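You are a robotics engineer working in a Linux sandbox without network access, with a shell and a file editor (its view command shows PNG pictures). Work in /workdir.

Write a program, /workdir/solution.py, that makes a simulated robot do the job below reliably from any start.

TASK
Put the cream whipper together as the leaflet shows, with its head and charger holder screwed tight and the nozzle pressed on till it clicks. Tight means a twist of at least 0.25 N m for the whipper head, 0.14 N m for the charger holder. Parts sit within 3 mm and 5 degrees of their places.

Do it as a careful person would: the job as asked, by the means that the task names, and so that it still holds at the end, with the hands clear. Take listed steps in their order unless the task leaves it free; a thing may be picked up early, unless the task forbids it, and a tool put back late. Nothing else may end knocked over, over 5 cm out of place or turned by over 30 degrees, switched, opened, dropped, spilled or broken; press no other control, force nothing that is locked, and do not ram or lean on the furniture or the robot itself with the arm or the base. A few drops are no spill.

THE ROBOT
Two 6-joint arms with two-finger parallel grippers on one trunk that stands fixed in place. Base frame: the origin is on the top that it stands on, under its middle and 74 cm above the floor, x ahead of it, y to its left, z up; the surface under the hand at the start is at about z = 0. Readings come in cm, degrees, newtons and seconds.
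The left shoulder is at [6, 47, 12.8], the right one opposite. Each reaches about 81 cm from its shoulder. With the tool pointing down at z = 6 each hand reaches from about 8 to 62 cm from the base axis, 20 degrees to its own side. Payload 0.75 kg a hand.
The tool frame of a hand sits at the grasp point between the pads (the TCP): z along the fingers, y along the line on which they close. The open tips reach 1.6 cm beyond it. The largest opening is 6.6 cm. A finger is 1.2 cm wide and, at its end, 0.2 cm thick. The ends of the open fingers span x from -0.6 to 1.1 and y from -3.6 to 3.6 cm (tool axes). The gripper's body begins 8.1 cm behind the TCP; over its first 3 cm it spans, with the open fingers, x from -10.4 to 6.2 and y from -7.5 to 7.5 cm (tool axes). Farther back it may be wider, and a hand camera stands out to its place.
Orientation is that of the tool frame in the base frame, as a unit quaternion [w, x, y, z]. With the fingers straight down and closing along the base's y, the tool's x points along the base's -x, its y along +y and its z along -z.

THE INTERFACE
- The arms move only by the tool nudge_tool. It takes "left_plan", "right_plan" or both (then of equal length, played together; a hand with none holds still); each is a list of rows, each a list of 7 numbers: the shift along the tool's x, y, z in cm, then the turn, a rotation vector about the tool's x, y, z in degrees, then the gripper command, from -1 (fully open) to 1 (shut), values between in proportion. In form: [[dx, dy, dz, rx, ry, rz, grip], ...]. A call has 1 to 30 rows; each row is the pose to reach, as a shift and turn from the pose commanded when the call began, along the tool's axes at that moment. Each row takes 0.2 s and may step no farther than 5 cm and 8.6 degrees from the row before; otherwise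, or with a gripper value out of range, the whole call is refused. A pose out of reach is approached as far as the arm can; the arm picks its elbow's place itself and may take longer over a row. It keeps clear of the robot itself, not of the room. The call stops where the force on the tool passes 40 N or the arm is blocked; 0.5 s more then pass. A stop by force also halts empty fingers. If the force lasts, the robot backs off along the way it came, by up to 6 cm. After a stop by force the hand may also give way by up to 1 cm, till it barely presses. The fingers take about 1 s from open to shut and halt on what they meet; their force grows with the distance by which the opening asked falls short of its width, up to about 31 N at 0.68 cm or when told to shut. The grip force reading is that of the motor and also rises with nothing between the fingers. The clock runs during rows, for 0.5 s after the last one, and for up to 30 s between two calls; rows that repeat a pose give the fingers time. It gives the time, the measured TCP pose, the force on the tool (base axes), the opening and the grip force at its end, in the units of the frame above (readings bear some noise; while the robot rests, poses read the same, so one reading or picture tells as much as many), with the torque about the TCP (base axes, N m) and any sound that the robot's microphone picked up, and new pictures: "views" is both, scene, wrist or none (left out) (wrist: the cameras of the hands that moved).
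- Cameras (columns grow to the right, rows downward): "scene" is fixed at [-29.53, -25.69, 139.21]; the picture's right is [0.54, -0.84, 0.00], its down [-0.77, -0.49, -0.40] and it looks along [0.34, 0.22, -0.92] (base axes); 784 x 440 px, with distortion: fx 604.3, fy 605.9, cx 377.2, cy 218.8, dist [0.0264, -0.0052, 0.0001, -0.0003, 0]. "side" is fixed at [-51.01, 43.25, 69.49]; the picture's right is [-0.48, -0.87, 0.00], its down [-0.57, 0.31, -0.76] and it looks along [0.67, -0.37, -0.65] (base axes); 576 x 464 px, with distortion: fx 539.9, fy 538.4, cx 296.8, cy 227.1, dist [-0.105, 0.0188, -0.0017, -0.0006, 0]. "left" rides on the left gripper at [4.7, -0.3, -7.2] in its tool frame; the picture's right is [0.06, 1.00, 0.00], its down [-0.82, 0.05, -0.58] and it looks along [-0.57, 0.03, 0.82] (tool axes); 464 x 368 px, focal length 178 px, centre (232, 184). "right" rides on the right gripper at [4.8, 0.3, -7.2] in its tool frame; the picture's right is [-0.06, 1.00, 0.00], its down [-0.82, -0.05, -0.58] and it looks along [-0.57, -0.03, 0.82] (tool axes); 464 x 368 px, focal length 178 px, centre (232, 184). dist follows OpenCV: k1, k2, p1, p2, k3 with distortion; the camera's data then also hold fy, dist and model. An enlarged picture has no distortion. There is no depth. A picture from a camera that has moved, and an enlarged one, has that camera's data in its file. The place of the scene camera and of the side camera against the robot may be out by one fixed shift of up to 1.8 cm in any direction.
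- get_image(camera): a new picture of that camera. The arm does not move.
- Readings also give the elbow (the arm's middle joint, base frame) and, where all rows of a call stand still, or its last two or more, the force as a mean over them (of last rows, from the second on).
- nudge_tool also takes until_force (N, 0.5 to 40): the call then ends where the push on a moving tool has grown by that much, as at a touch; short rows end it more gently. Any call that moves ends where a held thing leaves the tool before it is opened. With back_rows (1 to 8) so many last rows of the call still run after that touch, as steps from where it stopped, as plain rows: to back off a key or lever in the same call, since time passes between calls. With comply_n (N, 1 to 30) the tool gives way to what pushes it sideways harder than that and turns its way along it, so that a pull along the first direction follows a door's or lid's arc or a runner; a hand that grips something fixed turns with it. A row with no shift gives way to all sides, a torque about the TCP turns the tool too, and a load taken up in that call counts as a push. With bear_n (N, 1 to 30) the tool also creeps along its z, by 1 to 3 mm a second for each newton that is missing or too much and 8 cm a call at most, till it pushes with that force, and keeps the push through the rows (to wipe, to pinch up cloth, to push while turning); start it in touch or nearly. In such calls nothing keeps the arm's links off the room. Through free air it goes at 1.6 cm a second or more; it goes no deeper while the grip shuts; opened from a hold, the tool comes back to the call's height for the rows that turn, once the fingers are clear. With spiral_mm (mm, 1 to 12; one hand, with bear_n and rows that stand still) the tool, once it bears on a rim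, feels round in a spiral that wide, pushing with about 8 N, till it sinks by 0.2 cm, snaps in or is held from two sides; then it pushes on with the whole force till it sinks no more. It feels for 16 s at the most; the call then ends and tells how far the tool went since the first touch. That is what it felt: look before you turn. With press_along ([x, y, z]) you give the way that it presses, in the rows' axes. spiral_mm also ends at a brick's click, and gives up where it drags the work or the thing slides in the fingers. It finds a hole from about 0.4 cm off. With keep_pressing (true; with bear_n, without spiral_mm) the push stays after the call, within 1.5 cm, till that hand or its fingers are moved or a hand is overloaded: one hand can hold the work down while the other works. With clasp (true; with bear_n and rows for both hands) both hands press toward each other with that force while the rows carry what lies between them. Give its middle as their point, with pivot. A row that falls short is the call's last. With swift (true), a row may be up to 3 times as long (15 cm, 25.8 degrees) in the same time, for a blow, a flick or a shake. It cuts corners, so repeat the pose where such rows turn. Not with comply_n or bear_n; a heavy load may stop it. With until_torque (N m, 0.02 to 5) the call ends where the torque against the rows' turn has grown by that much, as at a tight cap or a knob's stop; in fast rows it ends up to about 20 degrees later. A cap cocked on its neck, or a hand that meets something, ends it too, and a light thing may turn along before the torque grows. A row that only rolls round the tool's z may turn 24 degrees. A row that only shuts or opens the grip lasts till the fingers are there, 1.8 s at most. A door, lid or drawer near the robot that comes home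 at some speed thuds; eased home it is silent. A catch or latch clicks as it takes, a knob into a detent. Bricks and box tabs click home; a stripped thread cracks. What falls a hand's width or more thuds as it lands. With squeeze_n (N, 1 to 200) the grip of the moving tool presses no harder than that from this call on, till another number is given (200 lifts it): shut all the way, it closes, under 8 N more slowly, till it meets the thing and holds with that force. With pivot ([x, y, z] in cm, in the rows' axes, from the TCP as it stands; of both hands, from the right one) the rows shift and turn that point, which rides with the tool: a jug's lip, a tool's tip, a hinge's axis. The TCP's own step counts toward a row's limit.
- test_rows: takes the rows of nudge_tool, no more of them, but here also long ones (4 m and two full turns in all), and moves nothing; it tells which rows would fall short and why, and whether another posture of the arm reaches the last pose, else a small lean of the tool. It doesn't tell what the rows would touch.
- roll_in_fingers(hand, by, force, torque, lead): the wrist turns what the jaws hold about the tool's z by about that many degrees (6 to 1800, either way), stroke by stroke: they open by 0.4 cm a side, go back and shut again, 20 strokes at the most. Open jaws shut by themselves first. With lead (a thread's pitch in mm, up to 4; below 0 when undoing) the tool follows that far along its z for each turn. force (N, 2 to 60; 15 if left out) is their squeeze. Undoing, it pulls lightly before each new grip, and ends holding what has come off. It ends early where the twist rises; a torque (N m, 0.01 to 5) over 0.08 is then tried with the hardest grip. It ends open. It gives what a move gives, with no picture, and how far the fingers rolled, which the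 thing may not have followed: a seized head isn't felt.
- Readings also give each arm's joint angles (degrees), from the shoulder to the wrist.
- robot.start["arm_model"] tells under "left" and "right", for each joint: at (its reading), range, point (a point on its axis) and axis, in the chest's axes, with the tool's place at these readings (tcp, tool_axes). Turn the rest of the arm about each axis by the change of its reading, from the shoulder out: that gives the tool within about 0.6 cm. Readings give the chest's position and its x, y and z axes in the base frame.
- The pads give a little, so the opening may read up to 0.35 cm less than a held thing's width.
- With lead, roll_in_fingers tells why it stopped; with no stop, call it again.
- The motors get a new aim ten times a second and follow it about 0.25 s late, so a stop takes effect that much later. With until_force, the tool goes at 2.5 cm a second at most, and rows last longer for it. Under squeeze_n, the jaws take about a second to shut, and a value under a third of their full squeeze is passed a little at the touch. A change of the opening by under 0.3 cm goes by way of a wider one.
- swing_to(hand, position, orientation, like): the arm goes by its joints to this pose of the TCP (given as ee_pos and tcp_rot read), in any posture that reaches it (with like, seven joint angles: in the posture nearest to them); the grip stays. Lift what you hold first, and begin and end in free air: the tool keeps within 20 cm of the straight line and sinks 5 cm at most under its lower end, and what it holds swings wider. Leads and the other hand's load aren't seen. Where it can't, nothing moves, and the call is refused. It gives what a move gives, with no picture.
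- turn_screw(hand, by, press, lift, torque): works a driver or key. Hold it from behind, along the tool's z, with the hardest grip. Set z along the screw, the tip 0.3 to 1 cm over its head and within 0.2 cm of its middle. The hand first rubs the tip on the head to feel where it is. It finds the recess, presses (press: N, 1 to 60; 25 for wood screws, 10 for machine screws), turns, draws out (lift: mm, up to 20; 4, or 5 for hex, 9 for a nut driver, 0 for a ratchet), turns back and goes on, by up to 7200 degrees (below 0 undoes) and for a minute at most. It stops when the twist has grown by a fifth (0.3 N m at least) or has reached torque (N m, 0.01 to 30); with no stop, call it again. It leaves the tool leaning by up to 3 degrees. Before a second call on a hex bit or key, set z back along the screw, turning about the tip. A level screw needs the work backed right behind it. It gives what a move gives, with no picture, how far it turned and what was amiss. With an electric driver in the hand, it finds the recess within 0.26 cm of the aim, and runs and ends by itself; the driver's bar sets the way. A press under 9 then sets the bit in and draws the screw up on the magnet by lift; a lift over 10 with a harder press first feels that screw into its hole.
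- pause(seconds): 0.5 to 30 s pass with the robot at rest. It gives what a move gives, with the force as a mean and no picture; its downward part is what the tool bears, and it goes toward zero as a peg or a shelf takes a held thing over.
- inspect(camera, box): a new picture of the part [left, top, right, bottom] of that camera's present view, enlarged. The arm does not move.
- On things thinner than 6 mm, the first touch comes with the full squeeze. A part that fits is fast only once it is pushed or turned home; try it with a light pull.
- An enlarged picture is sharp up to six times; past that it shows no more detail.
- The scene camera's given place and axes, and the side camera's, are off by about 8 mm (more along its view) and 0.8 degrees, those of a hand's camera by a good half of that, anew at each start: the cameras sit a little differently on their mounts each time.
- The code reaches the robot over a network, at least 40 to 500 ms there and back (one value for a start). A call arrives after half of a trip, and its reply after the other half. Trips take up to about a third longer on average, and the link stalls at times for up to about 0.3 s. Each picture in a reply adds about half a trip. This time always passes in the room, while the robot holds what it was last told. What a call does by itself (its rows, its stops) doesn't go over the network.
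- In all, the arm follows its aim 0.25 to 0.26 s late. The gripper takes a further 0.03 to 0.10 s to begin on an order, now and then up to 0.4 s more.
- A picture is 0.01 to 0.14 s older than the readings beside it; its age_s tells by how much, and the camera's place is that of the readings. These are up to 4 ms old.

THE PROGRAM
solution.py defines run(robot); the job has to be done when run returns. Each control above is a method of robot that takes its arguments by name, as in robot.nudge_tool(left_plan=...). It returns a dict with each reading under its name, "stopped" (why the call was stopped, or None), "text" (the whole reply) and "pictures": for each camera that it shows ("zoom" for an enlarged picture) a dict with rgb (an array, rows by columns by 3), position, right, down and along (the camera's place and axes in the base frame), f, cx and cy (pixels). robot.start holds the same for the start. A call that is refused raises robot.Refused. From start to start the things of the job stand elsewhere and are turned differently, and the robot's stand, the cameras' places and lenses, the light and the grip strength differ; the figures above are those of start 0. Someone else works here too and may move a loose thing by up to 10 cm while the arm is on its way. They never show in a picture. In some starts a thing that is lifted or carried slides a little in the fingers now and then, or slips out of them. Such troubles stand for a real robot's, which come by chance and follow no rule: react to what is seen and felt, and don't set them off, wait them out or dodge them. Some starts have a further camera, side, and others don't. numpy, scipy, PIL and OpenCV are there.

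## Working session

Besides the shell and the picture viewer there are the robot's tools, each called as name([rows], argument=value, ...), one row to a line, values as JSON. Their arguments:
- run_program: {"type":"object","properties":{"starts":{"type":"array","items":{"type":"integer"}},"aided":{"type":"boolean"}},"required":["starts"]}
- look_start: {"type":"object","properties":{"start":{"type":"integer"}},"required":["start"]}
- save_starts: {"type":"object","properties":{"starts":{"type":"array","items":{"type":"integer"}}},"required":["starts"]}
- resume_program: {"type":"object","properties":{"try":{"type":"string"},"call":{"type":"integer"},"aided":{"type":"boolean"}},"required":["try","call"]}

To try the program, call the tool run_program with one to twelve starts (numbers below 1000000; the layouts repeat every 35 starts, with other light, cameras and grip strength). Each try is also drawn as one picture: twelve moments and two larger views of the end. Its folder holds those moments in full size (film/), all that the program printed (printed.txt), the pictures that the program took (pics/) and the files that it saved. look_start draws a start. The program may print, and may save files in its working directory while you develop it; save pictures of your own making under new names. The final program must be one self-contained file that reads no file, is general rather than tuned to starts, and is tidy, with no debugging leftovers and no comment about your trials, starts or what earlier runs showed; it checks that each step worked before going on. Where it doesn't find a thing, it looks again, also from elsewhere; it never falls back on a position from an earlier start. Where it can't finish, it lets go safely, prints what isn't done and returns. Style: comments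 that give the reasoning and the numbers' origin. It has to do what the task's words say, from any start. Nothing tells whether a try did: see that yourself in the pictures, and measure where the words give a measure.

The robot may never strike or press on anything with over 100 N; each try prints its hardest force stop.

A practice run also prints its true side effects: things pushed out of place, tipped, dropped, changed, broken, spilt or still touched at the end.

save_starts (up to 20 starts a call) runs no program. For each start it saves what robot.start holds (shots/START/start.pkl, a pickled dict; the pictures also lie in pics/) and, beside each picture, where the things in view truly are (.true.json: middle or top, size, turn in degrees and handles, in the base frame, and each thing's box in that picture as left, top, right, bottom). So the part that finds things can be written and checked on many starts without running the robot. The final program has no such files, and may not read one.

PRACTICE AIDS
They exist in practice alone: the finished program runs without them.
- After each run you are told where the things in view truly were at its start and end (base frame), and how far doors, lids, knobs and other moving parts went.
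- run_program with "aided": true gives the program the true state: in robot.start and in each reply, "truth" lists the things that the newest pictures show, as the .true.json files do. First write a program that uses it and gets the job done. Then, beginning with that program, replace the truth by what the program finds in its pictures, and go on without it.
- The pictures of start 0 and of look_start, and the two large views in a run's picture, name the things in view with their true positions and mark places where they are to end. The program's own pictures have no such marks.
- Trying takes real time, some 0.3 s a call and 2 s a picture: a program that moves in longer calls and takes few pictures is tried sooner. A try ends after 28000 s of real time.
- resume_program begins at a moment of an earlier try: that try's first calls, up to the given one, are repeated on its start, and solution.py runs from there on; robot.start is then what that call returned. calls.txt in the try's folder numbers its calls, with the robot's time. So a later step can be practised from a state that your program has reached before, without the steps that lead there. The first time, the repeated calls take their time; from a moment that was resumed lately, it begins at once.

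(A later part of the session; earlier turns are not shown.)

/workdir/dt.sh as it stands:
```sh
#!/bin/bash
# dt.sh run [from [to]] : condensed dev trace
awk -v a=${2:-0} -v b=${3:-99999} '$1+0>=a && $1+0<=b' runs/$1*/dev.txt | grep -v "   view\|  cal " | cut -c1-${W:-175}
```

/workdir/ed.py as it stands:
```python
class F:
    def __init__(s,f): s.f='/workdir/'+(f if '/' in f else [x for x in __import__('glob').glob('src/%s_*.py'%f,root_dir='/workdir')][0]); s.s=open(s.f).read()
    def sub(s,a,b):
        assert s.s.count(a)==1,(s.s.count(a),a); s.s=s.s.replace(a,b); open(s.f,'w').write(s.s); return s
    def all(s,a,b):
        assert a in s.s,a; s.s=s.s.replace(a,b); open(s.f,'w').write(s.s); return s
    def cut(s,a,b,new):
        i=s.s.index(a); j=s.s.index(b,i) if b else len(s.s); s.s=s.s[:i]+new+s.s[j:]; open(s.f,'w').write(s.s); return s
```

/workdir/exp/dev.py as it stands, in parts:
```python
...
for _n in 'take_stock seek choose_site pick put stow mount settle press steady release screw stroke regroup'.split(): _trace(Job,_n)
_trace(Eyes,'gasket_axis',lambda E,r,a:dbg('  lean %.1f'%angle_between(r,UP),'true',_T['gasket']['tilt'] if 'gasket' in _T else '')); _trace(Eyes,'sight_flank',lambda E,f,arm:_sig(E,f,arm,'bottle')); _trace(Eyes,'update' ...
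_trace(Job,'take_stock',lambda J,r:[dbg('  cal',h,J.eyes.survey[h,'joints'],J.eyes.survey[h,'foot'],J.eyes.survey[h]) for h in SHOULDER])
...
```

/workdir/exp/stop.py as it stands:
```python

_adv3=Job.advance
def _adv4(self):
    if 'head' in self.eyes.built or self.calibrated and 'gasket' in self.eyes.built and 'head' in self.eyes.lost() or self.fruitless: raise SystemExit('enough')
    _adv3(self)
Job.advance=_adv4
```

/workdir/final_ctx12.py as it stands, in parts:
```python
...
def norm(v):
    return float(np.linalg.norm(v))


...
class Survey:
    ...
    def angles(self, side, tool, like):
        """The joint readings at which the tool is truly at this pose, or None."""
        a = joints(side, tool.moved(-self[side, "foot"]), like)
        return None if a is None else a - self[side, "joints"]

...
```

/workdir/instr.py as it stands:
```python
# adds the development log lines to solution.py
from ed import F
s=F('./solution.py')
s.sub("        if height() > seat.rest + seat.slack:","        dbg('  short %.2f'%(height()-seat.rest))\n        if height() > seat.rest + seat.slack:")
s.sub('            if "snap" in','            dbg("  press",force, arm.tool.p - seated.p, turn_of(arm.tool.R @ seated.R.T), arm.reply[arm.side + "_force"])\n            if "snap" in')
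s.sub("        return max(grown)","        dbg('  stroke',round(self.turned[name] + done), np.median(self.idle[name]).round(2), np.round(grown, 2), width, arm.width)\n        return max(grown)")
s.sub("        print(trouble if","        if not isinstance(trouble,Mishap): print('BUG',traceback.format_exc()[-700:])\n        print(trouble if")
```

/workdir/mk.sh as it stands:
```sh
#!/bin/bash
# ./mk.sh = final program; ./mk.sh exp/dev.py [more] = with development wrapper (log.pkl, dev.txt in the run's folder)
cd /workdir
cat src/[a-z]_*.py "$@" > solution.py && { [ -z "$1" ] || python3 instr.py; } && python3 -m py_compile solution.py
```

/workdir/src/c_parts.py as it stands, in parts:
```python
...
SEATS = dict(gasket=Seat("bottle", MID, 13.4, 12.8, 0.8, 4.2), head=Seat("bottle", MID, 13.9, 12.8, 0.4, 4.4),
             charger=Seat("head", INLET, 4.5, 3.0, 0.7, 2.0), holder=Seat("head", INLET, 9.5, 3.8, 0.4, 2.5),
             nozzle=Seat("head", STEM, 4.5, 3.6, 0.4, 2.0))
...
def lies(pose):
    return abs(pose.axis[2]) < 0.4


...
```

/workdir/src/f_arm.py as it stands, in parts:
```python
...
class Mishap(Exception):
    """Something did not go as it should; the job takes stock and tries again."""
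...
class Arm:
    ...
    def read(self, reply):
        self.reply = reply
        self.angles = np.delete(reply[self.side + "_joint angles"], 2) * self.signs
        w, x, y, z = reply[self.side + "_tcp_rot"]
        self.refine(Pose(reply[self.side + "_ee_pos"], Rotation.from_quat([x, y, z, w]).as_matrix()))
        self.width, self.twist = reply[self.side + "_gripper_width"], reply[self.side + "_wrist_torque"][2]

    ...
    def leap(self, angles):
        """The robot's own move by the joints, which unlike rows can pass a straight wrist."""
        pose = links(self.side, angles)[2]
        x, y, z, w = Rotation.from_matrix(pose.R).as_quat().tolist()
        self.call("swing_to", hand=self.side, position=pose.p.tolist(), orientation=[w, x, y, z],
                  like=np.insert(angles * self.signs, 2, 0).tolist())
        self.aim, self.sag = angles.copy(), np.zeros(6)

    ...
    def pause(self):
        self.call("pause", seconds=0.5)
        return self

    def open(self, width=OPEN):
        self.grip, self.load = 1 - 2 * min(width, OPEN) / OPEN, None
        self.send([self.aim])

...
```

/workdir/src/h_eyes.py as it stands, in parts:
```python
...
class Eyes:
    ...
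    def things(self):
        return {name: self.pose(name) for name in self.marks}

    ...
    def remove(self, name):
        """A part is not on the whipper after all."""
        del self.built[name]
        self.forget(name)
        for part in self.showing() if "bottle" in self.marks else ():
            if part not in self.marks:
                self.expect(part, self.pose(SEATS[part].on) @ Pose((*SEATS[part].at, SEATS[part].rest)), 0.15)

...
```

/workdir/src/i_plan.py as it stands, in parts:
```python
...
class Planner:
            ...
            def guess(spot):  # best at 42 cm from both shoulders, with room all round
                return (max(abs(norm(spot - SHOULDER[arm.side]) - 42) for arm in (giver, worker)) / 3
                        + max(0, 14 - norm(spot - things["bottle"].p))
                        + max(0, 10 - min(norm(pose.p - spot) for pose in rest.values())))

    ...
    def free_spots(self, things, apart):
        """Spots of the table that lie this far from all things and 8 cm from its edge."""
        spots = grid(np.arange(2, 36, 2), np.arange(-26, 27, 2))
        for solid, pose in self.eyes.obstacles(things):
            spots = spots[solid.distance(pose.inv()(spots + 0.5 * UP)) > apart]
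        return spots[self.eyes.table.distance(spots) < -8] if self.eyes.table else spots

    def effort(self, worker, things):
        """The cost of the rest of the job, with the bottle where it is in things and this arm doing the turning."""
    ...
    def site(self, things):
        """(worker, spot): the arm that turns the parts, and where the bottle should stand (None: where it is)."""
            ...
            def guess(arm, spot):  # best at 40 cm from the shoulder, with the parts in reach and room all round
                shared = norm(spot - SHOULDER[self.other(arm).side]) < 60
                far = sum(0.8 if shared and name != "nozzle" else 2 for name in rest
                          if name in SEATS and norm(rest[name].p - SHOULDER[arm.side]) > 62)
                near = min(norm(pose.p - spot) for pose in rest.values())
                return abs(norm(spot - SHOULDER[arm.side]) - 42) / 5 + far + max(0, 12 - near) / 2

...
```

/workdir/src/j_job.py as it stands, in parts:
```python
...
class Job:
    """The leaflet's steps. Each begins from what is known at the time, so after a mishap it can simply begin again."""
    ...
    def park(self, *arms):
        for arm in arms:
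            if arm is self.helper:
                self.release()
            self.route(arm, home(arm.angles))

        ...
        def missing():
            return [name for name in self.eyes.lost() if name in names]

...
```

run_program(starts=[26,32,112,52,34,28], aided=true)

```text
start 26: the program ran to its end; ended at 218 s after 88 calls; force stops 0; side effects: none; picture: runs/047_start26/film.png
truly, at the start (base frame, cm): whipper bottle middle [19.3, 15.4, 6.7], turned 156.0 degrees; whipper gasket middle [4.5, -29.5, 0.6], turned -30.0 degrees; gas charger middle [18.3, -0.4, 3.3], turned 84.0 degrees; whipper head middle [-0.1, 12.4, 2.2], turned 4.0 degrees; charger holder middle [21.7, 26.3, 3.6], turned -170.0 degrees; whipper nozzle middle [9.9, -0.1, 2.2], turned 157.0 degrees
truly, at the end (base frame, cm): whipper bottle middle [19.1, 15.4, 6.7], turned 156.0 degrees; whipper gasket middle [19.1, 15.4, 13.4], turned 93.0 degrees; gas charger middle [18.3, -0.4, 3.3], turned 84.0 degrees; whipper head middle [19.1, 14.8, 15.0], turned -179.0 degrees; charger holder middle [21.7, 26.3, 3.6], turned -170.0 degrees; whipper nozzle middle [9.9, -0.1, 2.2], turned 157.0 degrees; leaflet middle [-21.8, 7.0, 13.3], turned 106.0 degrees; charger block middle [1.0, -20.0, 1.6], turned 96.0 degrees
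4: the block has moved by 1.1 cm
16: the left arm builds the whipper at [19. 15.]
88: Traceback (most recent call last):
  File "solution.py", line 2610, in run
    try: _run(_Spy(robot))
         ~~~~^^^^^^^^^^^^^
  File "solution.py", line 2511, in run
    if not attempt(job.advance):
           ~~~~~~~^^^^^^^^^^^^^
  File "solution.py", line 2498, in attempt
    action(*arguments)
    ~~~~~~^^^^^^^^^^^^
  File "solution.py", line 2619, in _adv4
    if 'head' in self.eyes.built or self.calibrated and 'gasket' in self.eyes.built and 'head' in self.eyes.lost() or self.fruitless: raise SystemExit('enough')
                                                                                                                                      ^^^^^^^^^^^^^^^^^^^^^^^^^^
SystemExit: enough

cpu 56 calls 89 time 218

start 32: the program ran to its end; ended at 257 s after 114 calls; force stops 0; side effects: none; picture: runs/047_start32/film.png
truly, at the start (base frame, cm): whipper bottle middle [19.5, -12.6, 6.7], turned -101.0 degrees; whipper gasket middle [19.1, 7.4, 0.6], turned -44.0 degrees; gas charger middle [0.5, -13.4, 3.3], turned -169.0 degrees; whipper head middle [25.4, 20.2, 2.2], turned 162.0 degrees; charger holder middle [8.1, 30.3, 3.6], turned 161.0 degrees; whipper nozzle middle [6.1, -5.4, 2.2], turned 140.0 degrees; charger block middle [6.0, -20.0, 1.6], turned 96.0 degrees
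truly, at the end (base frame, cm): whipper bottle middle [19.5, -12.7, 6.7], turned -101.0 degrees; whipper gasket middle [19.5, -12.7, 13.4], turned -61.0 degrees; gas charger middle [0.5, -13.4, 3.3], turned -169.0 degrees; whipper head middle [12.2, -3.8, 2.2], turned 118.0 degrees; charger holder middle [8.1, 30.3, 3.6], turned 161.0 degrees; whipper nozzle middle [6.1, -5.4, 2.2], turned 140.0 degrees; charger block middle [6.0, -20.0, 1.6], turned 96.0 degrees; leaflet middle [-17.1, 7.6, 13.3], turned 93.0 degrees
19: the right arm builds the whipper at [ 20. -13.]
86: the head has moved by 5.4 cm
86: the head has to be taken another way
111: the right arm stopped (stopped in row 7 (right hand): the held thing left the tool; the commanded pose is now the measured one)
114: Traceback (most recent call last):
  File "solution.py", line 2610, in run
    try: _run(_Spy(robot))
         ~~~~^^^^^^^^^^^^^
  File "solution.py", line 2511, in run
    if not attempt(job.advance):
           ~~~~~~~^^^^^^^^^^^^^
  File "solution.py", line 2498, in attempt
    action(*arguments)
    ~~~~~~^^^^^^^^^^^^
  File "solution.py", line 2619, in _adv4
    if 'head' in self.eyes.built or self.calibrated and 'gasket' in self.eyes.built and 'head' in self.eyes.lost() or self.fruitless: raise SystemExit('enough')
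                                                                                                                                      ^^^^^^^^^^^^^^^^^^^^^^^^^^
SystemExit: enough

cpu 68 calls 115 time 257

start 112: the program ran to its end; ended at 301 s after 117 calls; force stops 0; side effects: none; picture: runs/047_start112/film.png
truly, at the start (base frame, cm): whipper bottle middle [7.5, 10.6, 6.7], turned 117.0 degrees; whipper gasket middle [13.6, -18.2, 0.6], turned -114.0 degrees; gas charger middle [4.7, -20.1, 3.3], turned -105.0 degrees; whipper head middle [13.3, -1.3, 2.2], turned -66.0 degrees; charger holder middle [22.0, 19.9, 3.6], turned -66.0 degrees; whipper nozzle middle [6.7, 28.2, 2.2], turned -31.0 degrees
truly, at the end (base frame, cm): whipper bottle middle [22.1, 4.4, 6.7], turned 132.0 degrees; whipper gasket middle [22.1, 4.4, 13.4], turned -95.0 degrees; gas charger middle [4.7, -20.1, 3.3], turned -105.0 degrees; whipper head middle [22.1, 5.0, 15.0], turned -1.0 degrees; charger holder middle [22.0, 19.9, 3.6], turned -66.0 degrees; whipper nozzle middle [6.7, 28.2, 2.2], turned -31.0 degrees; charger block middle [1.0, -10.0, 1.6], turned 96.0 degrees; leaflet middle [-21.4, 7.8, 13.3], turned 93.0 degrees
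5: the charger has moved by 3.6 cm
44: the left arm builds the whipper at [22.  4.]
117: Traceback (most recent call last):
  File "solution.py", line 2610, in run
    try: _run(_Spy(robot))
         ~~~~^^^^^^^^^^^^^
  File "solution.py", line 2511, in run
    if not attempt(job.advance):
           ~~~~~~~^^^^^^^^^^^^^
  File "solution.py", line 2498, in attempt
    action(*arguments)
    ~~~~~~^^^^^^^^^^^^
  File "solution.py", line 2619, in _adv4
    if 'head' in self.eyes.built or self.calibrated and 'gasket' in self.eyes.built and 'head' in self.eyes.lost() or self.fruitless: raise SystemExit('enough')
                                                                                                                                      ^^^^^^^^^^^^^^^^^^^^^^^^^^
SystemExit: enough

cpu 54 calls 118 time 300

start 52: the program ran to its end; ended at 202 s after 115 calls; force stops 0; side effects: none; picture: runs/047_start52/film.png
truly, at the start (base frame, cm): whipper bottle middle [8.8, 7.6, 6.7], turned 170.0 degrees; whipper gasket middle [17.8, 16.5, 0.6], turned 29.0 degrees; gas charger middle [9.6, 18.7, 3.3], turned 136.0 degrees; whipper head middle [13.3, -7.2, 2.2], turned -132.0 degrees; charger holder middle [15.3, -15.7, 3.6], turned 76.0 degrees; whipper nozzle middle [-3.6, 12.1, 2.2], turned -123.0 degrees; charger block middle [19.0, 30.0, 1.6], turned -84.0 degrees; espresso cup middle [51.0, 41.0, 2.8], turned -90.0 degrees; leaflet middle [35.3, -2.5, 13.3], turned -84.0 degrees
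truly, at the end (base frame, cm): whipper bottle middle [12.2, 9.8, 6.7], turned -175.0 degrees; whipper gasket middle [12.3, 9.7, 13.4], turned -85.0 degrees; gas charger middle [9.6, 18.7, 3.3], turned 136.0 degrees; whipper head middle [12.4, 9.2, 15.0], turned -161.0 degrees; charger holder middle [15.3, -15.7, 3.6], turned 76.0 degrees; whipper nozzle middle [-3.6, 12.1, 2.2], turned -123.0 degrees; leaflet middle [35.3, -2.5, 13.3], turned -84.0 degrees; charger block middle [19.0, 30.0, 1.6], turned -84.0 degrees
51: the left arm builds the whipper at [12. 10.]
115: Traceback (most recent call last):
  File "solution.py", line 2610, in run
    try: _run(_Spy(robot))
         ~~~~^^^^^^^^^^^^^
  File "solution.py", line 2511, in run
    if not attempt(job.advance):
           ~~~~~~~^^^^^^^^^^^^^
  File "solution.py", line 2498, in attempt
    action(*arguments)
    ~~~~~~^^^^^^^^^^^^
  File "solution.py", line 2619, in _adv4
    if 'head' in self.eyes.built or self.calibrated and 'gasket' in self.eyes.built and 'head' in self.eyes.lost() or self.fruitless: raise SystemExit('enough')
                                                                                                                                      ^^^^^^^^^^^^^^^^^^^^^^^^^^
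SystemExit: enough

cpu 40 calls 116 time 202

start 34: the program ran to its end; ended at 223 s after 94 calls; force stops 0; side effects: none; picture: runs/047_start34/film.png
truly, at the start (base frame, cm): whipper bottle middle [17.9, -6.9, 6.7], turned 161.0 degrees; whipper gasket middle [-2.4, -11.8, 0.6], turned -66.0 degrees; gas charger middle [25.9, 14.9, 3.3], turned 171.0 degrees; whipper head middle [0.6, -31.2, 2.2], turned -86.0 degrees; charger holder middle [22.5, -16.1, 3.6], turned 160.0 degrees; whipper nozzle middle [15.9, -25.3, 2.2], turned 33.0 degrees; leaflet middle [37.9, -11.3, 13.3], turned -91.0 degrees; charger block middle [19.0, 10.0, 1.6], turned -84.0 degrees; espresso cup middle [51.0, 21.0, 2.8], turned -90.0 degrees
truly, at the end (base frame, cm): whipper bottle middle [17.9, -6.9, 6.7], turned 161.0 degrees; whipper gasket middle [17.8, -6.9, 13.4], turned 131.0 degrees; gas charger middle [25.9, 14.9, 3.3], turned 171.0 degrees; whipper head middle [17.4, -7.3, 15.0], turned 128.0 degrees; charger holder middle [22.5, -16.1, 3.6], turned 160.0 degrees; whipper nozzle middle [15.9, -25.3, 2.2], turned 33.0 degrees; leaflet middle [37.9, -11.3, 13.3], turned -91.0 degrees; charger block middle [19.0, 10.0, 1.6], turned -84.0 degrees; espresso cup middle [51.0, 21.0, 2.8], turned -90.0 degrees
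18: the right arm builds the whipper at [18. -7.]
61: the right arm did not follow
94: Traceback (most recent call last):
  File "solution.py", line 2610, in run
    try: _run(_Spy(robot))
         ~~~~^^^^^^^^^^^^^
  File "solution.py", line 2511, in run
    if not attempt(job.advance):
           ~~~~~~~^^^^^^^^^^^^^
  File "solution.py", line 2498, in attempt
    action(*arguments)
    ~~~~~~^^^^^^^^^^^^
  File "solution.py", line 2619, in _adv4
    if 'head' in self.eyes.built or self.calibrated and 'gasket' in self.eyes.built and 'head' in self.eyes.lost() or self.fruitless: raise SystemExit('enough')
                                                                                                                                      ^^^^^^^^^^^^^^^^^^^^^^^^^^
SystemExit: enough

cpu 59 calls 95 time 222

start 28: the program ran to its end; ended at 788 s after 276 calls; force stops 0; side effects: none; picture: runs/047_start28/film.png
truly, at the start (base frame, cm): whipper bottle middle [18.5, -5.6, 6.7], turned -124.0 degrees; whipper gasket middle [-8.9, -26.5, 0.6], turned -128.0 degrees; gas charger middle [14.6, -26.7, 3.3], turned -46.0 degrees; whipper head middle [22.8, 16.0, 2.2], turned -36.0 degrees; charger holder middle [5.8, 17.8, 3.6], turned 104.0 degrees; whipper nozzle middle [10.8, 3.4, 2.2], turned -43.0 degrees; charger block middle [6.0, -20.0, 1.6], turned 96.0 degrees
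truly, at the end (base frame, cm): whipper bottle middle [18.5, -5.6, 6.7], turned -124.0 degrees; whipper gasket middle [19.6, -0.9, 1.6], turned 160.0 degrees; gas charger middle [14.6, -26.7, 3.3], turned -46.0 degrees; whipper head middle [22.8, 16.0, 2.2], turned -36.0 degrees; charger holder middle [5.8, 17.8, 3.6], turned 104.0 degrees; whipper nozzle middle [10.8, 3.4, 2.2], turned -43.0 degrees
turn float(np.degrees(np.arccos(np.clip(unit(a) @ unit(b), -1, 1))))
                                              ~~~~^^^
  File "solution.py", line 30, in unit
    return v / np.maximum(np.linalg.norm(v, axis=-1, keepdims=True), 1e-9)
                          ~~~~~~~~~~~~~~^^^^^^^^^^^^^^^^^^^^^^^^^^^
    s = (x.conj() * x).real
         ~~~~~~^^
TypeError: loop of ufunc does not support argument 0 of type NoneType which has no callable conjugate method

249: TypeError('loop of ufunc does not support argument 0 of type NoneType which has no callable conjugate method')
259: BUG                   ~~~~~~~~~~~~~^^^^^^
  File "solution.py", line 61, in angle_between
    return float(np.degrees(np.arccos(np.clip(unit(a) @ unit(b), -1, 1))))
                                              ~~~~^^^
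  File "solution.py", line 30, in unit
    return v / np.maximum(np.linalg.norm(v, axis=-1, keepdims=True), 1e-9)
                          ~~~~~~~~~~~~~~^^^^^^^^^^^^^^^^^^^^^^^^^^^
    s = (x.conj() * x).real
         ~~~~~~^^
TypeError: loop of ufunc does not support argument 0 of type NoneType which has no callable conjugate method

259: TypeError('loop of ufunc does not support argument 0 of type NoneType which has no callable conjugate method')
269: BUG                   ~~~~~~~~~~~~~^^^^^^
  File "solution.py", line 61, in angle_between
    return float(np.degrees(np.arccos(np.clip(unit(a) @ unit(b), -1, 1))))
                                              ~~~~^^^
  File "solution.py", line 30, in unit
    return v / np.maximum(np.linalg.norm(v, axis=-1, keepdims=True), 1e-9)
                          ~~~~~~~~~~~~~~^^^^^^^^^^^^^^^^^^^^^^^^^^^
    s = (x.conj() * x).real
         ~~~~~~^^
TypeError: loop of ufunc does not support argument 0 of type NoneType which has no callable conjugate method

269: TypeError('loop of ufunc does not support argument 0 of type NoneType which has no callable conjugate method')
276: not done: gasket in, head on, head tight, charger in, holder on, holder tight, nozzle home
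cpu 151 calls 277 time 786
```

```bash
cd /workdir; sed -i "s/dbg('  lean %.1f'%angle_between(r,UP),/dbg('  lean %.1f'%(-1 if r is None else angle_between(r,UP)),/" exp/dev.py; python3 t80.py | tail -4; ./dt.sh 047_start28 25 80 | grep -v "^  File\|^    \|Type" | cut -c1-200 | head -30; ./dt.sh 047_start32 60 115 | cut -c1-200 | head -40; for s in 26 112 52 34; do grep "lean \|hand head" runs/047_start$s/dev.txt | grep -v pick | cut -c1-150 | head -4; done
```

```text
041_start74 163 head z19 lean1 w0.0  | +0.0s [ 6.1 -2.6] t148 | +1.5s [ 6.1 -2.6] t148 | +3.5s [ 6.1 -2.6] t148 | +4.6s [ 6.1 -2.6] t148
043_start112 129 head z16 lean6 w0.0  | +0.0s [  2.9 -11.6] t148 | +1.7s [  2.9 -11.6] t148 | +3.5s [  2.9 -11.6] t148 | +4.8s [  2.9 -11.6] t148
047_start28 38 gasket z21 lean3 w0.0  | +0.0s [-0.8  0.1] t46 | +0.9s [-0.6  0.1] t42 | +2.4s [-0.6  0.1] t42 | +3.9s [-0.6  0.1] t42
047_start32 111 head z14 lean19 w5.2  | +0.0s [-0.8 -2.1] t0 | +0.7s [-0.8 -2.1] t0 | +1.7s [-0.8 -2.1] t0 | +3.2s [-0.8 -2.1] t0
 26  120   sight gasket 0.90 [-0.47  0.07] fit-mark [ 0.01 -0.01 -0.01] tilt 0.1 true z [0.0, 1.1]
 33  127   hand gasket 0.76/0.73 pinch [0.38 0.02 1.21] axis [-0. -0. -1.] w 4.52 err [-0.48  0.15 -0.06] tilt 0.2/0
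 35  129   hand gasket 0.75/0.75 pinch [0.37 0.03 1.24] axis [ 0. -0. -1.] w 4.52 err [-0.47  0.11 -0.1 ] tilt 0.2/0
 36  132 >> mount right gasket
 37  139   TRUE gasket in right moved [-0.42 -0.24 -0.05] tilt 0
 38  144 REPLY ['heard: thud', 'stopped in row 22 (right hand): the held thing left the tool; the commanded pose is now the measured one']
 38  144   TRUE gasket in right moved [-1.92  0.17 17.73] tilt 46
 38  144 PRINT the right arm stopped (stopped in row 22 (right hand): the held thing left the tool; the commanded pose is now the measured one)
 38  144 >> regroup
 39  145   TRUE gasket at [19.6 -0.9  1.6] moved [ 21.12  -0.56 -17.6 ] tilt 42
 41  148 ADVANCE ('gasket', 'in')
 41  148 >> seek gasket bottle
 46  159 >> settle
 49  173 PRINT BUG                   ~~~~~~~~~~~~~^^^^^^
 49  173 >> regroup
 52  178 ADVANCE ('gasket', 'in')
 52  178 >> seek gasket bottle
 56  188 >> settle
 59  200 PRINT BUG                   ~~~~~~~~~~~~~^^^^^^
 59  200 >> regroup
 62  206 ADVANCE ('gasket', 'in')
 62  206 >> seek gasket bottle
 66  215 >> settle
 69  228 PRINT BUG                   ~~~~~~~~~~~~~^^^^^^
 69  228 >> regroup
 72  233 ADVANCE ('gasket', 'in')
 72  233 >> seek gasket bottle
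 76  243 >> settle
 79  256 PRINT BUG                   ~~~~~~~~~~~~~^^^^^^
 79  256 >> regroup
 65  180   hand head 0.46/0.42 pinch [ 0.36 -0.    1.29] axis [-0. -0. -1.] w 5.74 err [0.38 0.11 0.1 ] tilt 0.1/0
 67  181   hand head 0.49/0.48 pinch [ 0.35 -0.01  1.23] axis [ 0.01 -0.   -1.  ] w 5.74 err [0.33 0.12 0.13] tilt 0.2/0
 68  184 >> put left [14.  2.  0.]
 69  189   TRUE head in left moved [-0.19 -0.11  0.1 ] tilt 1
 70  189   hand head 0.51/0.49 pinch [ 0.34 -0.    1.29] axis [ 0.01 -0.   -1.  ] w 5.69 err [ 0.42 -0.04  0.17] tilt 0.6/1
 76  197   sight head 0.64 [0.55 0.05]y0 fit-mark [-0.01 -0.02 -0.15] tilt 0.3 true z [0.0, 4.4]
 76  197 ADVANCE ('head', 'on')
 76  197 >> pick head right lean 0 cost 0.2
 83  218   sight head 0.64 [ 0.53 -0.05]y1 fit-mark [ 0.04  0.04 -0.42] tilt 0.1 true z [0.0, 4.4]
 84  220   TRUE head at [13.5 -3.7  2.2] moved [ 0.7 -5.4  0. ] tilt 0
 86  220 PRINT the head has moved by 5.4 cm
 86  220   sight head 0.70 [0.5  0.03]y1 fit-mark [ 0.04 -0.01 -0.16] tilt 0.2 true z [0.0, 4.4]
 86  220 PRINT the head has to be taken another way
 86  220 >> regroup
 89  226 ADVANCE ('head', 'on')
 89  226 >> pick head right lean 15 cost 1.4
 95  238   sight head 0.65 [ 0.5  -0.04]y0 fit-mark [-0.13 -0.16 -0.32] tilt 0.2 true z [0.0, 4.4]
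100  242   sight head 0.60 [ 0.45 -0.09]y-1 fit-mark [-0.02 -0.03 -0.03] tilt 0.1 true z [0.0, 4.4]
108  250   hand head 0.39/0.35 pinch [0.36 0.01 1.38] axis [-0.26  0.   -0.97] w 5.69 err [ 0.45 -0.05  0.03] tilt 0.2/0
110  252   hand head 0.38/0.36 pinch [0.36 0.01 1.35] axis [-0.26  0.   -0.97] w 5.69 err [0.44 0.   0.07] tilt 1.0/1
111  254 REPLY ['stopped in row 7 (right hand): the held thing left the tool; the commanded pose is now the measured one']
111  254   TRUE head in right moved [ 2.17 -0.89 11.04] tilt 0
111  254 PRINT the right arm stopped (stopped in row 7 (right hand): the held thing left the tool; the commanded pose is now the measured one)
111  254 >> regroup
114  257 PRINT Traceback (most recent call last):
 55  162   lean 0.9 true 0
 70  189   hand head 0.33/0.32 pinch [ 0.33 -0.01  1.4 ] axis [-0.01 -0.   -1.  ] w 5.74 err [-0.59 -0.43  0.01] tilt 0.3/0
 72  191   hand head 0.41/0.39 pinch [ 0.33 -0.02  1.39] axis [-0.01 -0.   -1.  ] w 5.74 err [-0.53 -0.44  0.02] tilt 0.3/0
 76  204   hand head 0.48/0.46 pinch [ 0.31 -0.03  1.44] axis [-0.01 -0.   -1.  ] w 5.7 err [-0.69 -0.31  0.25] tilt 0.6/0
 83  240   lean 0.4 true 0
 99  269   hand head 0.49/0.46 pinch [0.29 0.01 1.31] axis [-0.  0. -1.] w 5.74 err [ 0.13 -0.21  0.03] tilt 0.3/0
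101  272   hand head 0.53/0.50 pinch [0.29 0.01 1.29] axis [ 0.01  0.   -1.  ] w 5.74 err [ 0.08 -0.26  0.08] tilt 0.9/1
104  280   hand head 0.61/0.56 pinch [0.29 0.02 1.38] axis [ 0.01  0.   -1.  ] w 5.69 err [-0.01 -0.24  0.13] tilt 1.4/0
 83  158   lean 0.8 true 0
 98  179   hand head 0.36/0.31 pinch [ 0.4  -0.01  1.4 ] axis [-0. -0. -1.] w 5.72 err [-0.12 -0.01  0.03] tilt 0.1/0
100  181   hand head 0.35/0.30 pinch [ 0.4  -0.01  1.4 ] axis [-0. -0. -1.] w 5.72 err [-0.03 -0.01  0.03] tilt 0.9/1
103  189   hand head 0.47/0.38 pinch [ 0.38 -0.02  1.42] axis [ 0. -0. -1.] w 5.72 err [-0.15 -0.1   0.05] tilt 0.3/0
 51  152   lean 1.4 true 0
 77  196   hand head 0.44/0.44 pinch [ 0.46 -0.01  1.29] axis [-0.5   0.   -0.87] w 5.7 err [ 0.62 -0.1   0.06] tilt 0.4/0
 79  198   hand head 0.49/0.49 pinch [ 0.45 -0.01  1.29] axis [-0.49 -0.   -0.87] w 5.7 err [ 0.62 -0.07  0.08] tilt 1.0/0
 83  210   hand head 0.55/0.53 pinch [ 0.46 -0.02  1.32] axis [-0.49  0.   -0.87] w 5.68 err [0.61 0.12 0.04] tilt 0.9/2
```

View /workdir/runs/047_start28/film.png

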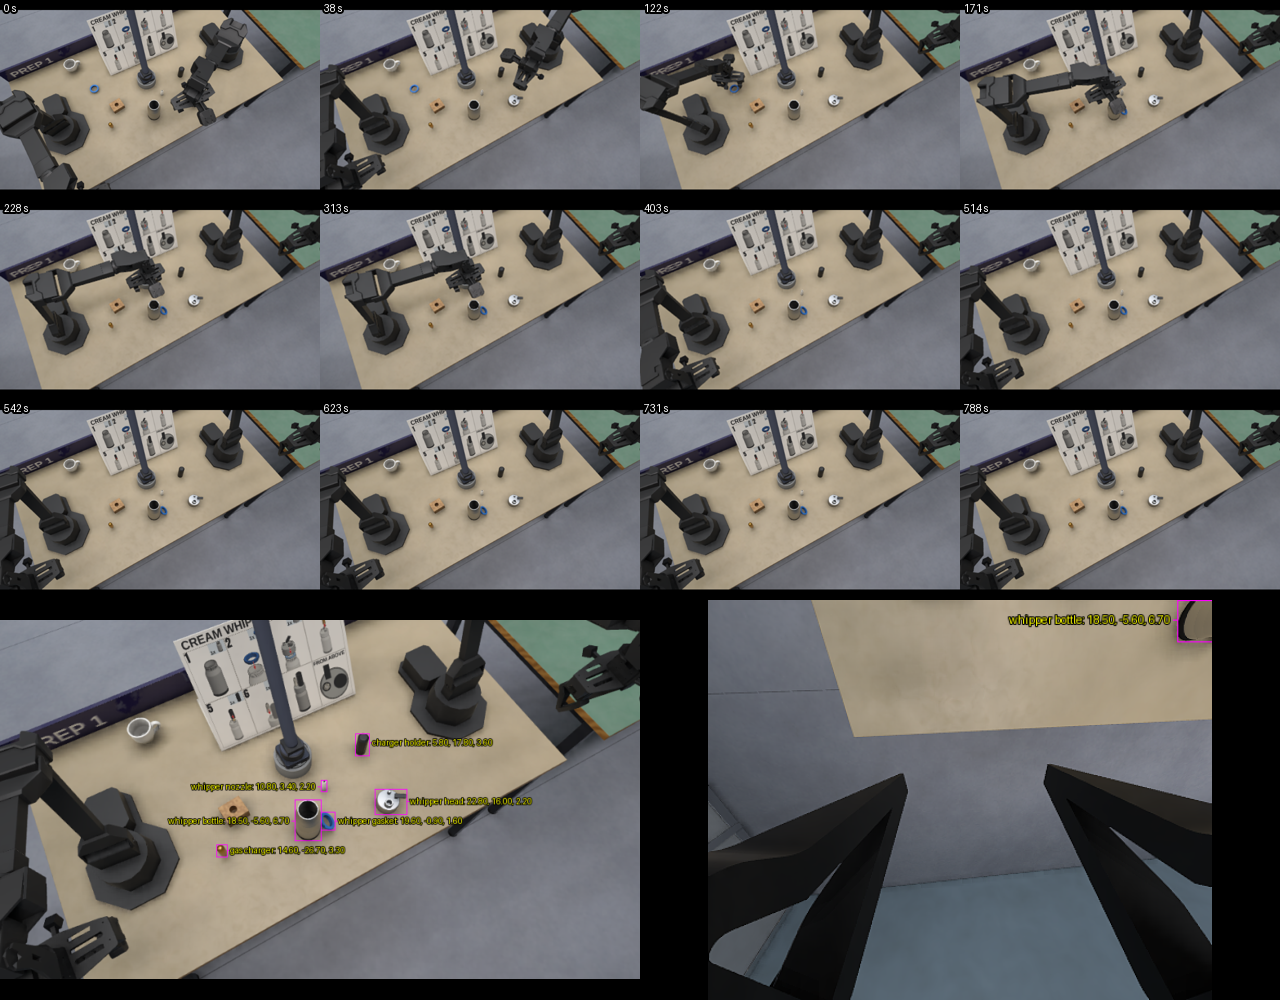

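```bash
cd /workdir && python3 - <<'E'
from ed import F
F('j').sub('''        if missing():
            name = missing()[-1]
            if name in SEATS and name == self.eyes.top and name not in self.fast:
                self.eyes.remove(name)  # it may have come off, so the whipper is next sought without it
            else:
                self.fruitless += 1
            raise Mishap(f"the {name} is nowhere to be seen")

    def choose_site(self):
        self.park(*self.arms.values())
        self.worker, spot = self.plan.site(self.eyes.things())
''','''        if not missing():
            self.fruitless = 0
            return
        name = missing()[-1]
        if name in SEATS and name == self.eyes.top and name not in self.fast:
            self.eyes.remove(name)  # it may have come off, so the whipper is next sought without it
        else:
            self.fruitless += 1
            if name == "gasket" and self.worker and self.fruitless < 3:
                self.choose_site(away=12)  # the bottle may hide it or prop it up
        raise Mishap(f"the {name} is nowhere to be seen")

    def choose_site(self, away=0):
        self.park(*self.arms.values())
        self.worker, spot = self.plan.site(self.eyes.things(), away)
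''')
F('j').sub("# searches from all round that found nothing","# searches from all round, one after the other, that found nothing")
F('i').sub('''    def site(self, things):
        """(worker, spot): the arm that turns the parts, and where the bottle should stand (None: where it is)."""
        choices = [(np.inf if lies(things["bottle"]) else self.effort(arm, things), arm, None) for arm in self.arms.values()]
''','''    def site(self, things, away):
        """(worker, spot): the arm that turns the parts, and where the bottle should stand (None: where it is).

        away: how far the bottle has to be moved at the least.
        """
        stay = not (away or lies(things["bottle"]))
        choices = [(self.effort(arm, things) if stay else np.inf, arm, None) for arm in self.arms.values()]
''')
F('i').sub('''            ranked = sorted(((arm, spot) for arm in self.arms.values() for spot in self.free_spots(rest, 5)),
                            key=lambda choice: guess(*choice))
''','''            spots = [spot for spot in self.free_spots(rest, 5) if norm(spot - things["bottle"].p) >= away]
            ranked = sorted(product(self.arms.values(), spots), key=lambda choice: guess(*choice))
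''')
E
sed -n '80,120p' exp/dev.py; sed -n '48,62p' runs/046_start28/calls.txt | tr '\n' ';'; ls runs/047_start28/ck0*; sed -n '38,42p' runs/047_start28/calls.txt
```

```text
    dbg('ADVANCE',self.undone()[0]); _adv(self)
Job.advance=_adv2
_CK=None
def _resume(self,robot):
    u=_Up(__import__('io').BytesIO(__import__('base64').b64decode(_CK))); u.robot=robot; o=u.load(); self.__dict__.update(o.__dict__); _J[:]=[self]
    [a.__dict__.setdefault('clarity',1.) for a in self.arms.values()]; self.plan.__dict__.setdefault('useless',[]); S=self.eyes.survey; S.__dict__.setdefault('attitudes',{k:np.eye(3) for k in S.index if isinstance(k,int)})
_run=run
def run(robot):
    t=time.process_time()
    if _CK: Job.__init__=_resume
    try: _run(_Spy(robot))
    except BaseException:
        print(traceback.format_exc()[-900:])
    finally:
        builtins.print('cpu %.0f calls %d time %.0f'%(time.process_time()-t,len(_LOG),_ST['t']))
        if not _ST.get('replay'): pickle.dump(_LOG,open('log.pkl','wb')); open('dev.txt','w').write('\n'.join(_TXT)+'\n')
48 179.9 s nudge_tool;49 183.2 s nudge_tool;50 183.4 s get_image;51 188.9 s nudge_tool;52 189.1 s get_image;53 195.1 s nudge_tool;54 195.3 s get_image;55 211.6 s nudge_tool;56 211.8 s get_image;57 218.8 s nudge_tool;58 219.0 s get_image;59 223.3 s nudge_tool;60 223.6 s get_image;61 229.3 s nudge_tool;62 229.5 s get_image;runs/047_start28/ck000.pkl
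runs/047_start28/ck018.pkl
runs/047_start28/ck041.pkl
runs/047_start28/ck052.pkl
runs/047_start28/ck062.pkl
runs/047_start28/ck072.pkl
runs/047_start28/ck082.pkl
runs/047_start28/ck092.pkl
38 144.3 s nudge_tool
39 145.2 s nudge_tool
40 146.7 s nudge_tool
41 148.2 s nudge_tool
42 149.6 s nudge_tool
```

```bash
cd /workdir && sed -n '34,48p' runs/046_start28/calls.txt | tr '\n' ';'; python3 - <<'E'
import base64
b=base64.b64encode(open('runs/047_start28/ck041.pkl','rb').read()).decode()
open('exp/ck.py','w').write('_CK=%r\n_ST["base"]=41\n'%b+'''
_res0=_resume
def _resume(self,robot):
    _res0(self,robot)
    r=robot.pause(seconds=.5)
    for a in self.arms.values():
        old=a.angles.copy(); a.read(r)
        if np.abs(a.angles-old).max()>.3: a.leap(a.angles)
''')
open('exp/stop.py','w').write('''
_adv3=Job.advance
def _adv4(self):
    if 'gasket' in self.eyes.built or self.fruitless>1 or len(_LOG)>170: raise SystemExit('enough')
    _adv3(self)
Job.advance=_adv4
''')
E
./mk.sh exp/dev.py exp/ck.py exp/stop.py; python3 -c "import solution"
```

```text
34 136.6 s get_image;35 138.1 s nudge_tool;36 138.3 s get_image;37 140.7 s nudge_tool;38 148.3 s nudge_tool;39 153.0 s nudge_tool;40 154.0 s nudge_tool;41 155.5 s nudge_tool;42 157.0 s nudge_tool;43 163.8 s nudge_tool;44 166.3 s nudge_tool;45 166.5 s get_image;46 168.3 s inspect;47 169.9 s get_image;48 179.9 s nudge_tool;
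```

resume_program(try="046_start28", call=42, aided=true)

```text
start 28: the program ran to its end; ended at 314 s after 66 calls; force stops 0; side effects: none; picture: runs/048_start28/film.png
truly, at the start (base frame, cm): whipper bottle middle [18.5, -5.6, 6.7], turned -124.0 degrees; whipper gasket middle [-8.9, -26.5, 0.6], turned -128.0 degrees; gas charger middle [14.6, -26.7, 3.3], turned -46.0 degrees; whipper head middle [22.8, 16.0, 2.2], turned -36.0 degrees; charger holder middle [5.8, 17.8, 3.6], turned 104.0 degrees; whipper nozzle middle [10.8, 3.4, 2.2], turned -43.0 degrees; charger block middle [6.0, -20.0, 1.6], turned 96.0 degrees
truly, at the end (base frame, cm): whipper bottle middle [18.5, -5.6, 6.7], turned -125.0 degrees; whipper gasket middle [18.5, -5.2, 13.7], turned 157.0 degrees; gas charger middle [14.6, -26.7, 3.3], turned -46.0 degrees; whipper head middle [22.8, 16.0, 2.2], turned -36.0 degrees; charger holder middle [5.8, 17.8, 3.6], turned 104.0 degrees; whipper nozzle middle [10.8, 3.4, 2.2], turned -43.0 degrees
11: the gasket sits askew by 26 degrees
24: the gasket sits askew by 17 degrees
38: the gasket sits askew by 18 degrees
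51: the gasket sits askew by 16 degrees
64: the gasket is in its seat
66: Traceback (most recent call last):
  File "solution.py", line 2618, in run
    try: _run(_Spy(robot))
         ~~~~^^^^^^^^^^^^^
  File "solution.py", line 2519, in run
    if not attempt(job.advance):
           ~~~~~~~^^^^^^^^^^^^^
  File "solution.py", line 2506, in attempt
    action(*arguments)
    ~~~~~~^^^^^^^^^^^^
  File "solution.py", line 2637, in _adv4
    if 'gasket' in self.eyes.built or self.fruitless>1 or len(_LOG)>170: raise SystemExit('enough')
                                                                         ^^^^^^^^^^^^^^^^^^^^^^^^^^
SystemExit: enough

cpu 31 calls 67 time 314
```

resume_program(try="047_start28", call=41, aided=true)

```text
start 28: the program ran to its end; ended at 784 s after 199 calls; force stops 0; side effects: none; picture: runs/049_start28/film.png
truly, at the start (base frame, cm): whipper bottle middle [18.5, -5.6, 6.7], turned -124.0 degrees; whipper gasket middle [-8.9, -26.5, 0.6], turned -128.0 degrees; gas charger middle [14.6, -26.7, 3.3], turned -46.0 degrees; whipper head middle [22.8, 16.0, 2.2], turned -36.0 degrees; charger holder middle [5.8, 17.8, 3.6], turned 104.0 degrees; whipper nozzle middle [10.8, 3.4, 2.2], turned -43.0 degrees; charger block middle [6.0, -20.0, 1.6], turned 96.0 degrees
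truly, at the end (base frame, cm): whipper bottle middle [18.5, -5.6, 6.7], turned -124.0 degrees; whipper gasket middle [19.6, -0.9, 1.6], turned 160.0 degrees; gas charger middle [14.6, -26.7, 3.3], turned -46.0 degrees; whipper head middle [22.8, 16.0, 2.2], turned -36.0 degrees; charger holder middle [5.8, 17.8, 3.6], turned 104.0 degrees; whipper nozzle middle [10.8, 3.4, 2.2], turned -43.0 degrees
44: the gasket does not show where it should
85: the gasket does not show where it should
125: the gasket does not show where it should
166: the gasket does not show where it should
199: Traceback (most recent call last):
  File "solution.py", line 2618, in run
    try: _run(_Spy(robot))
         ~~~~^^^^^^^^^^^^^
  File "solution.py", line 2519, in run
    if not attempt(job.advance):
           ~~~~~~~^^^^^^^^^^^^^
  File "solution.py", line 2506, in attempt
    action(*arguments)
    ~~~~~~^^^^^^^^^^^^
  File "solution.py", line 2637, in _adv4
    if 'gasket' in self.eyes.built or self.fruitless>1 or len(_LOG)>170: raise SystemExit('enough')
                                                                         ^^^^^^^^^^^^^^^^^^^^^^^^^^
SystemExit: enough

cpu 130 calls 200 time 784
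```

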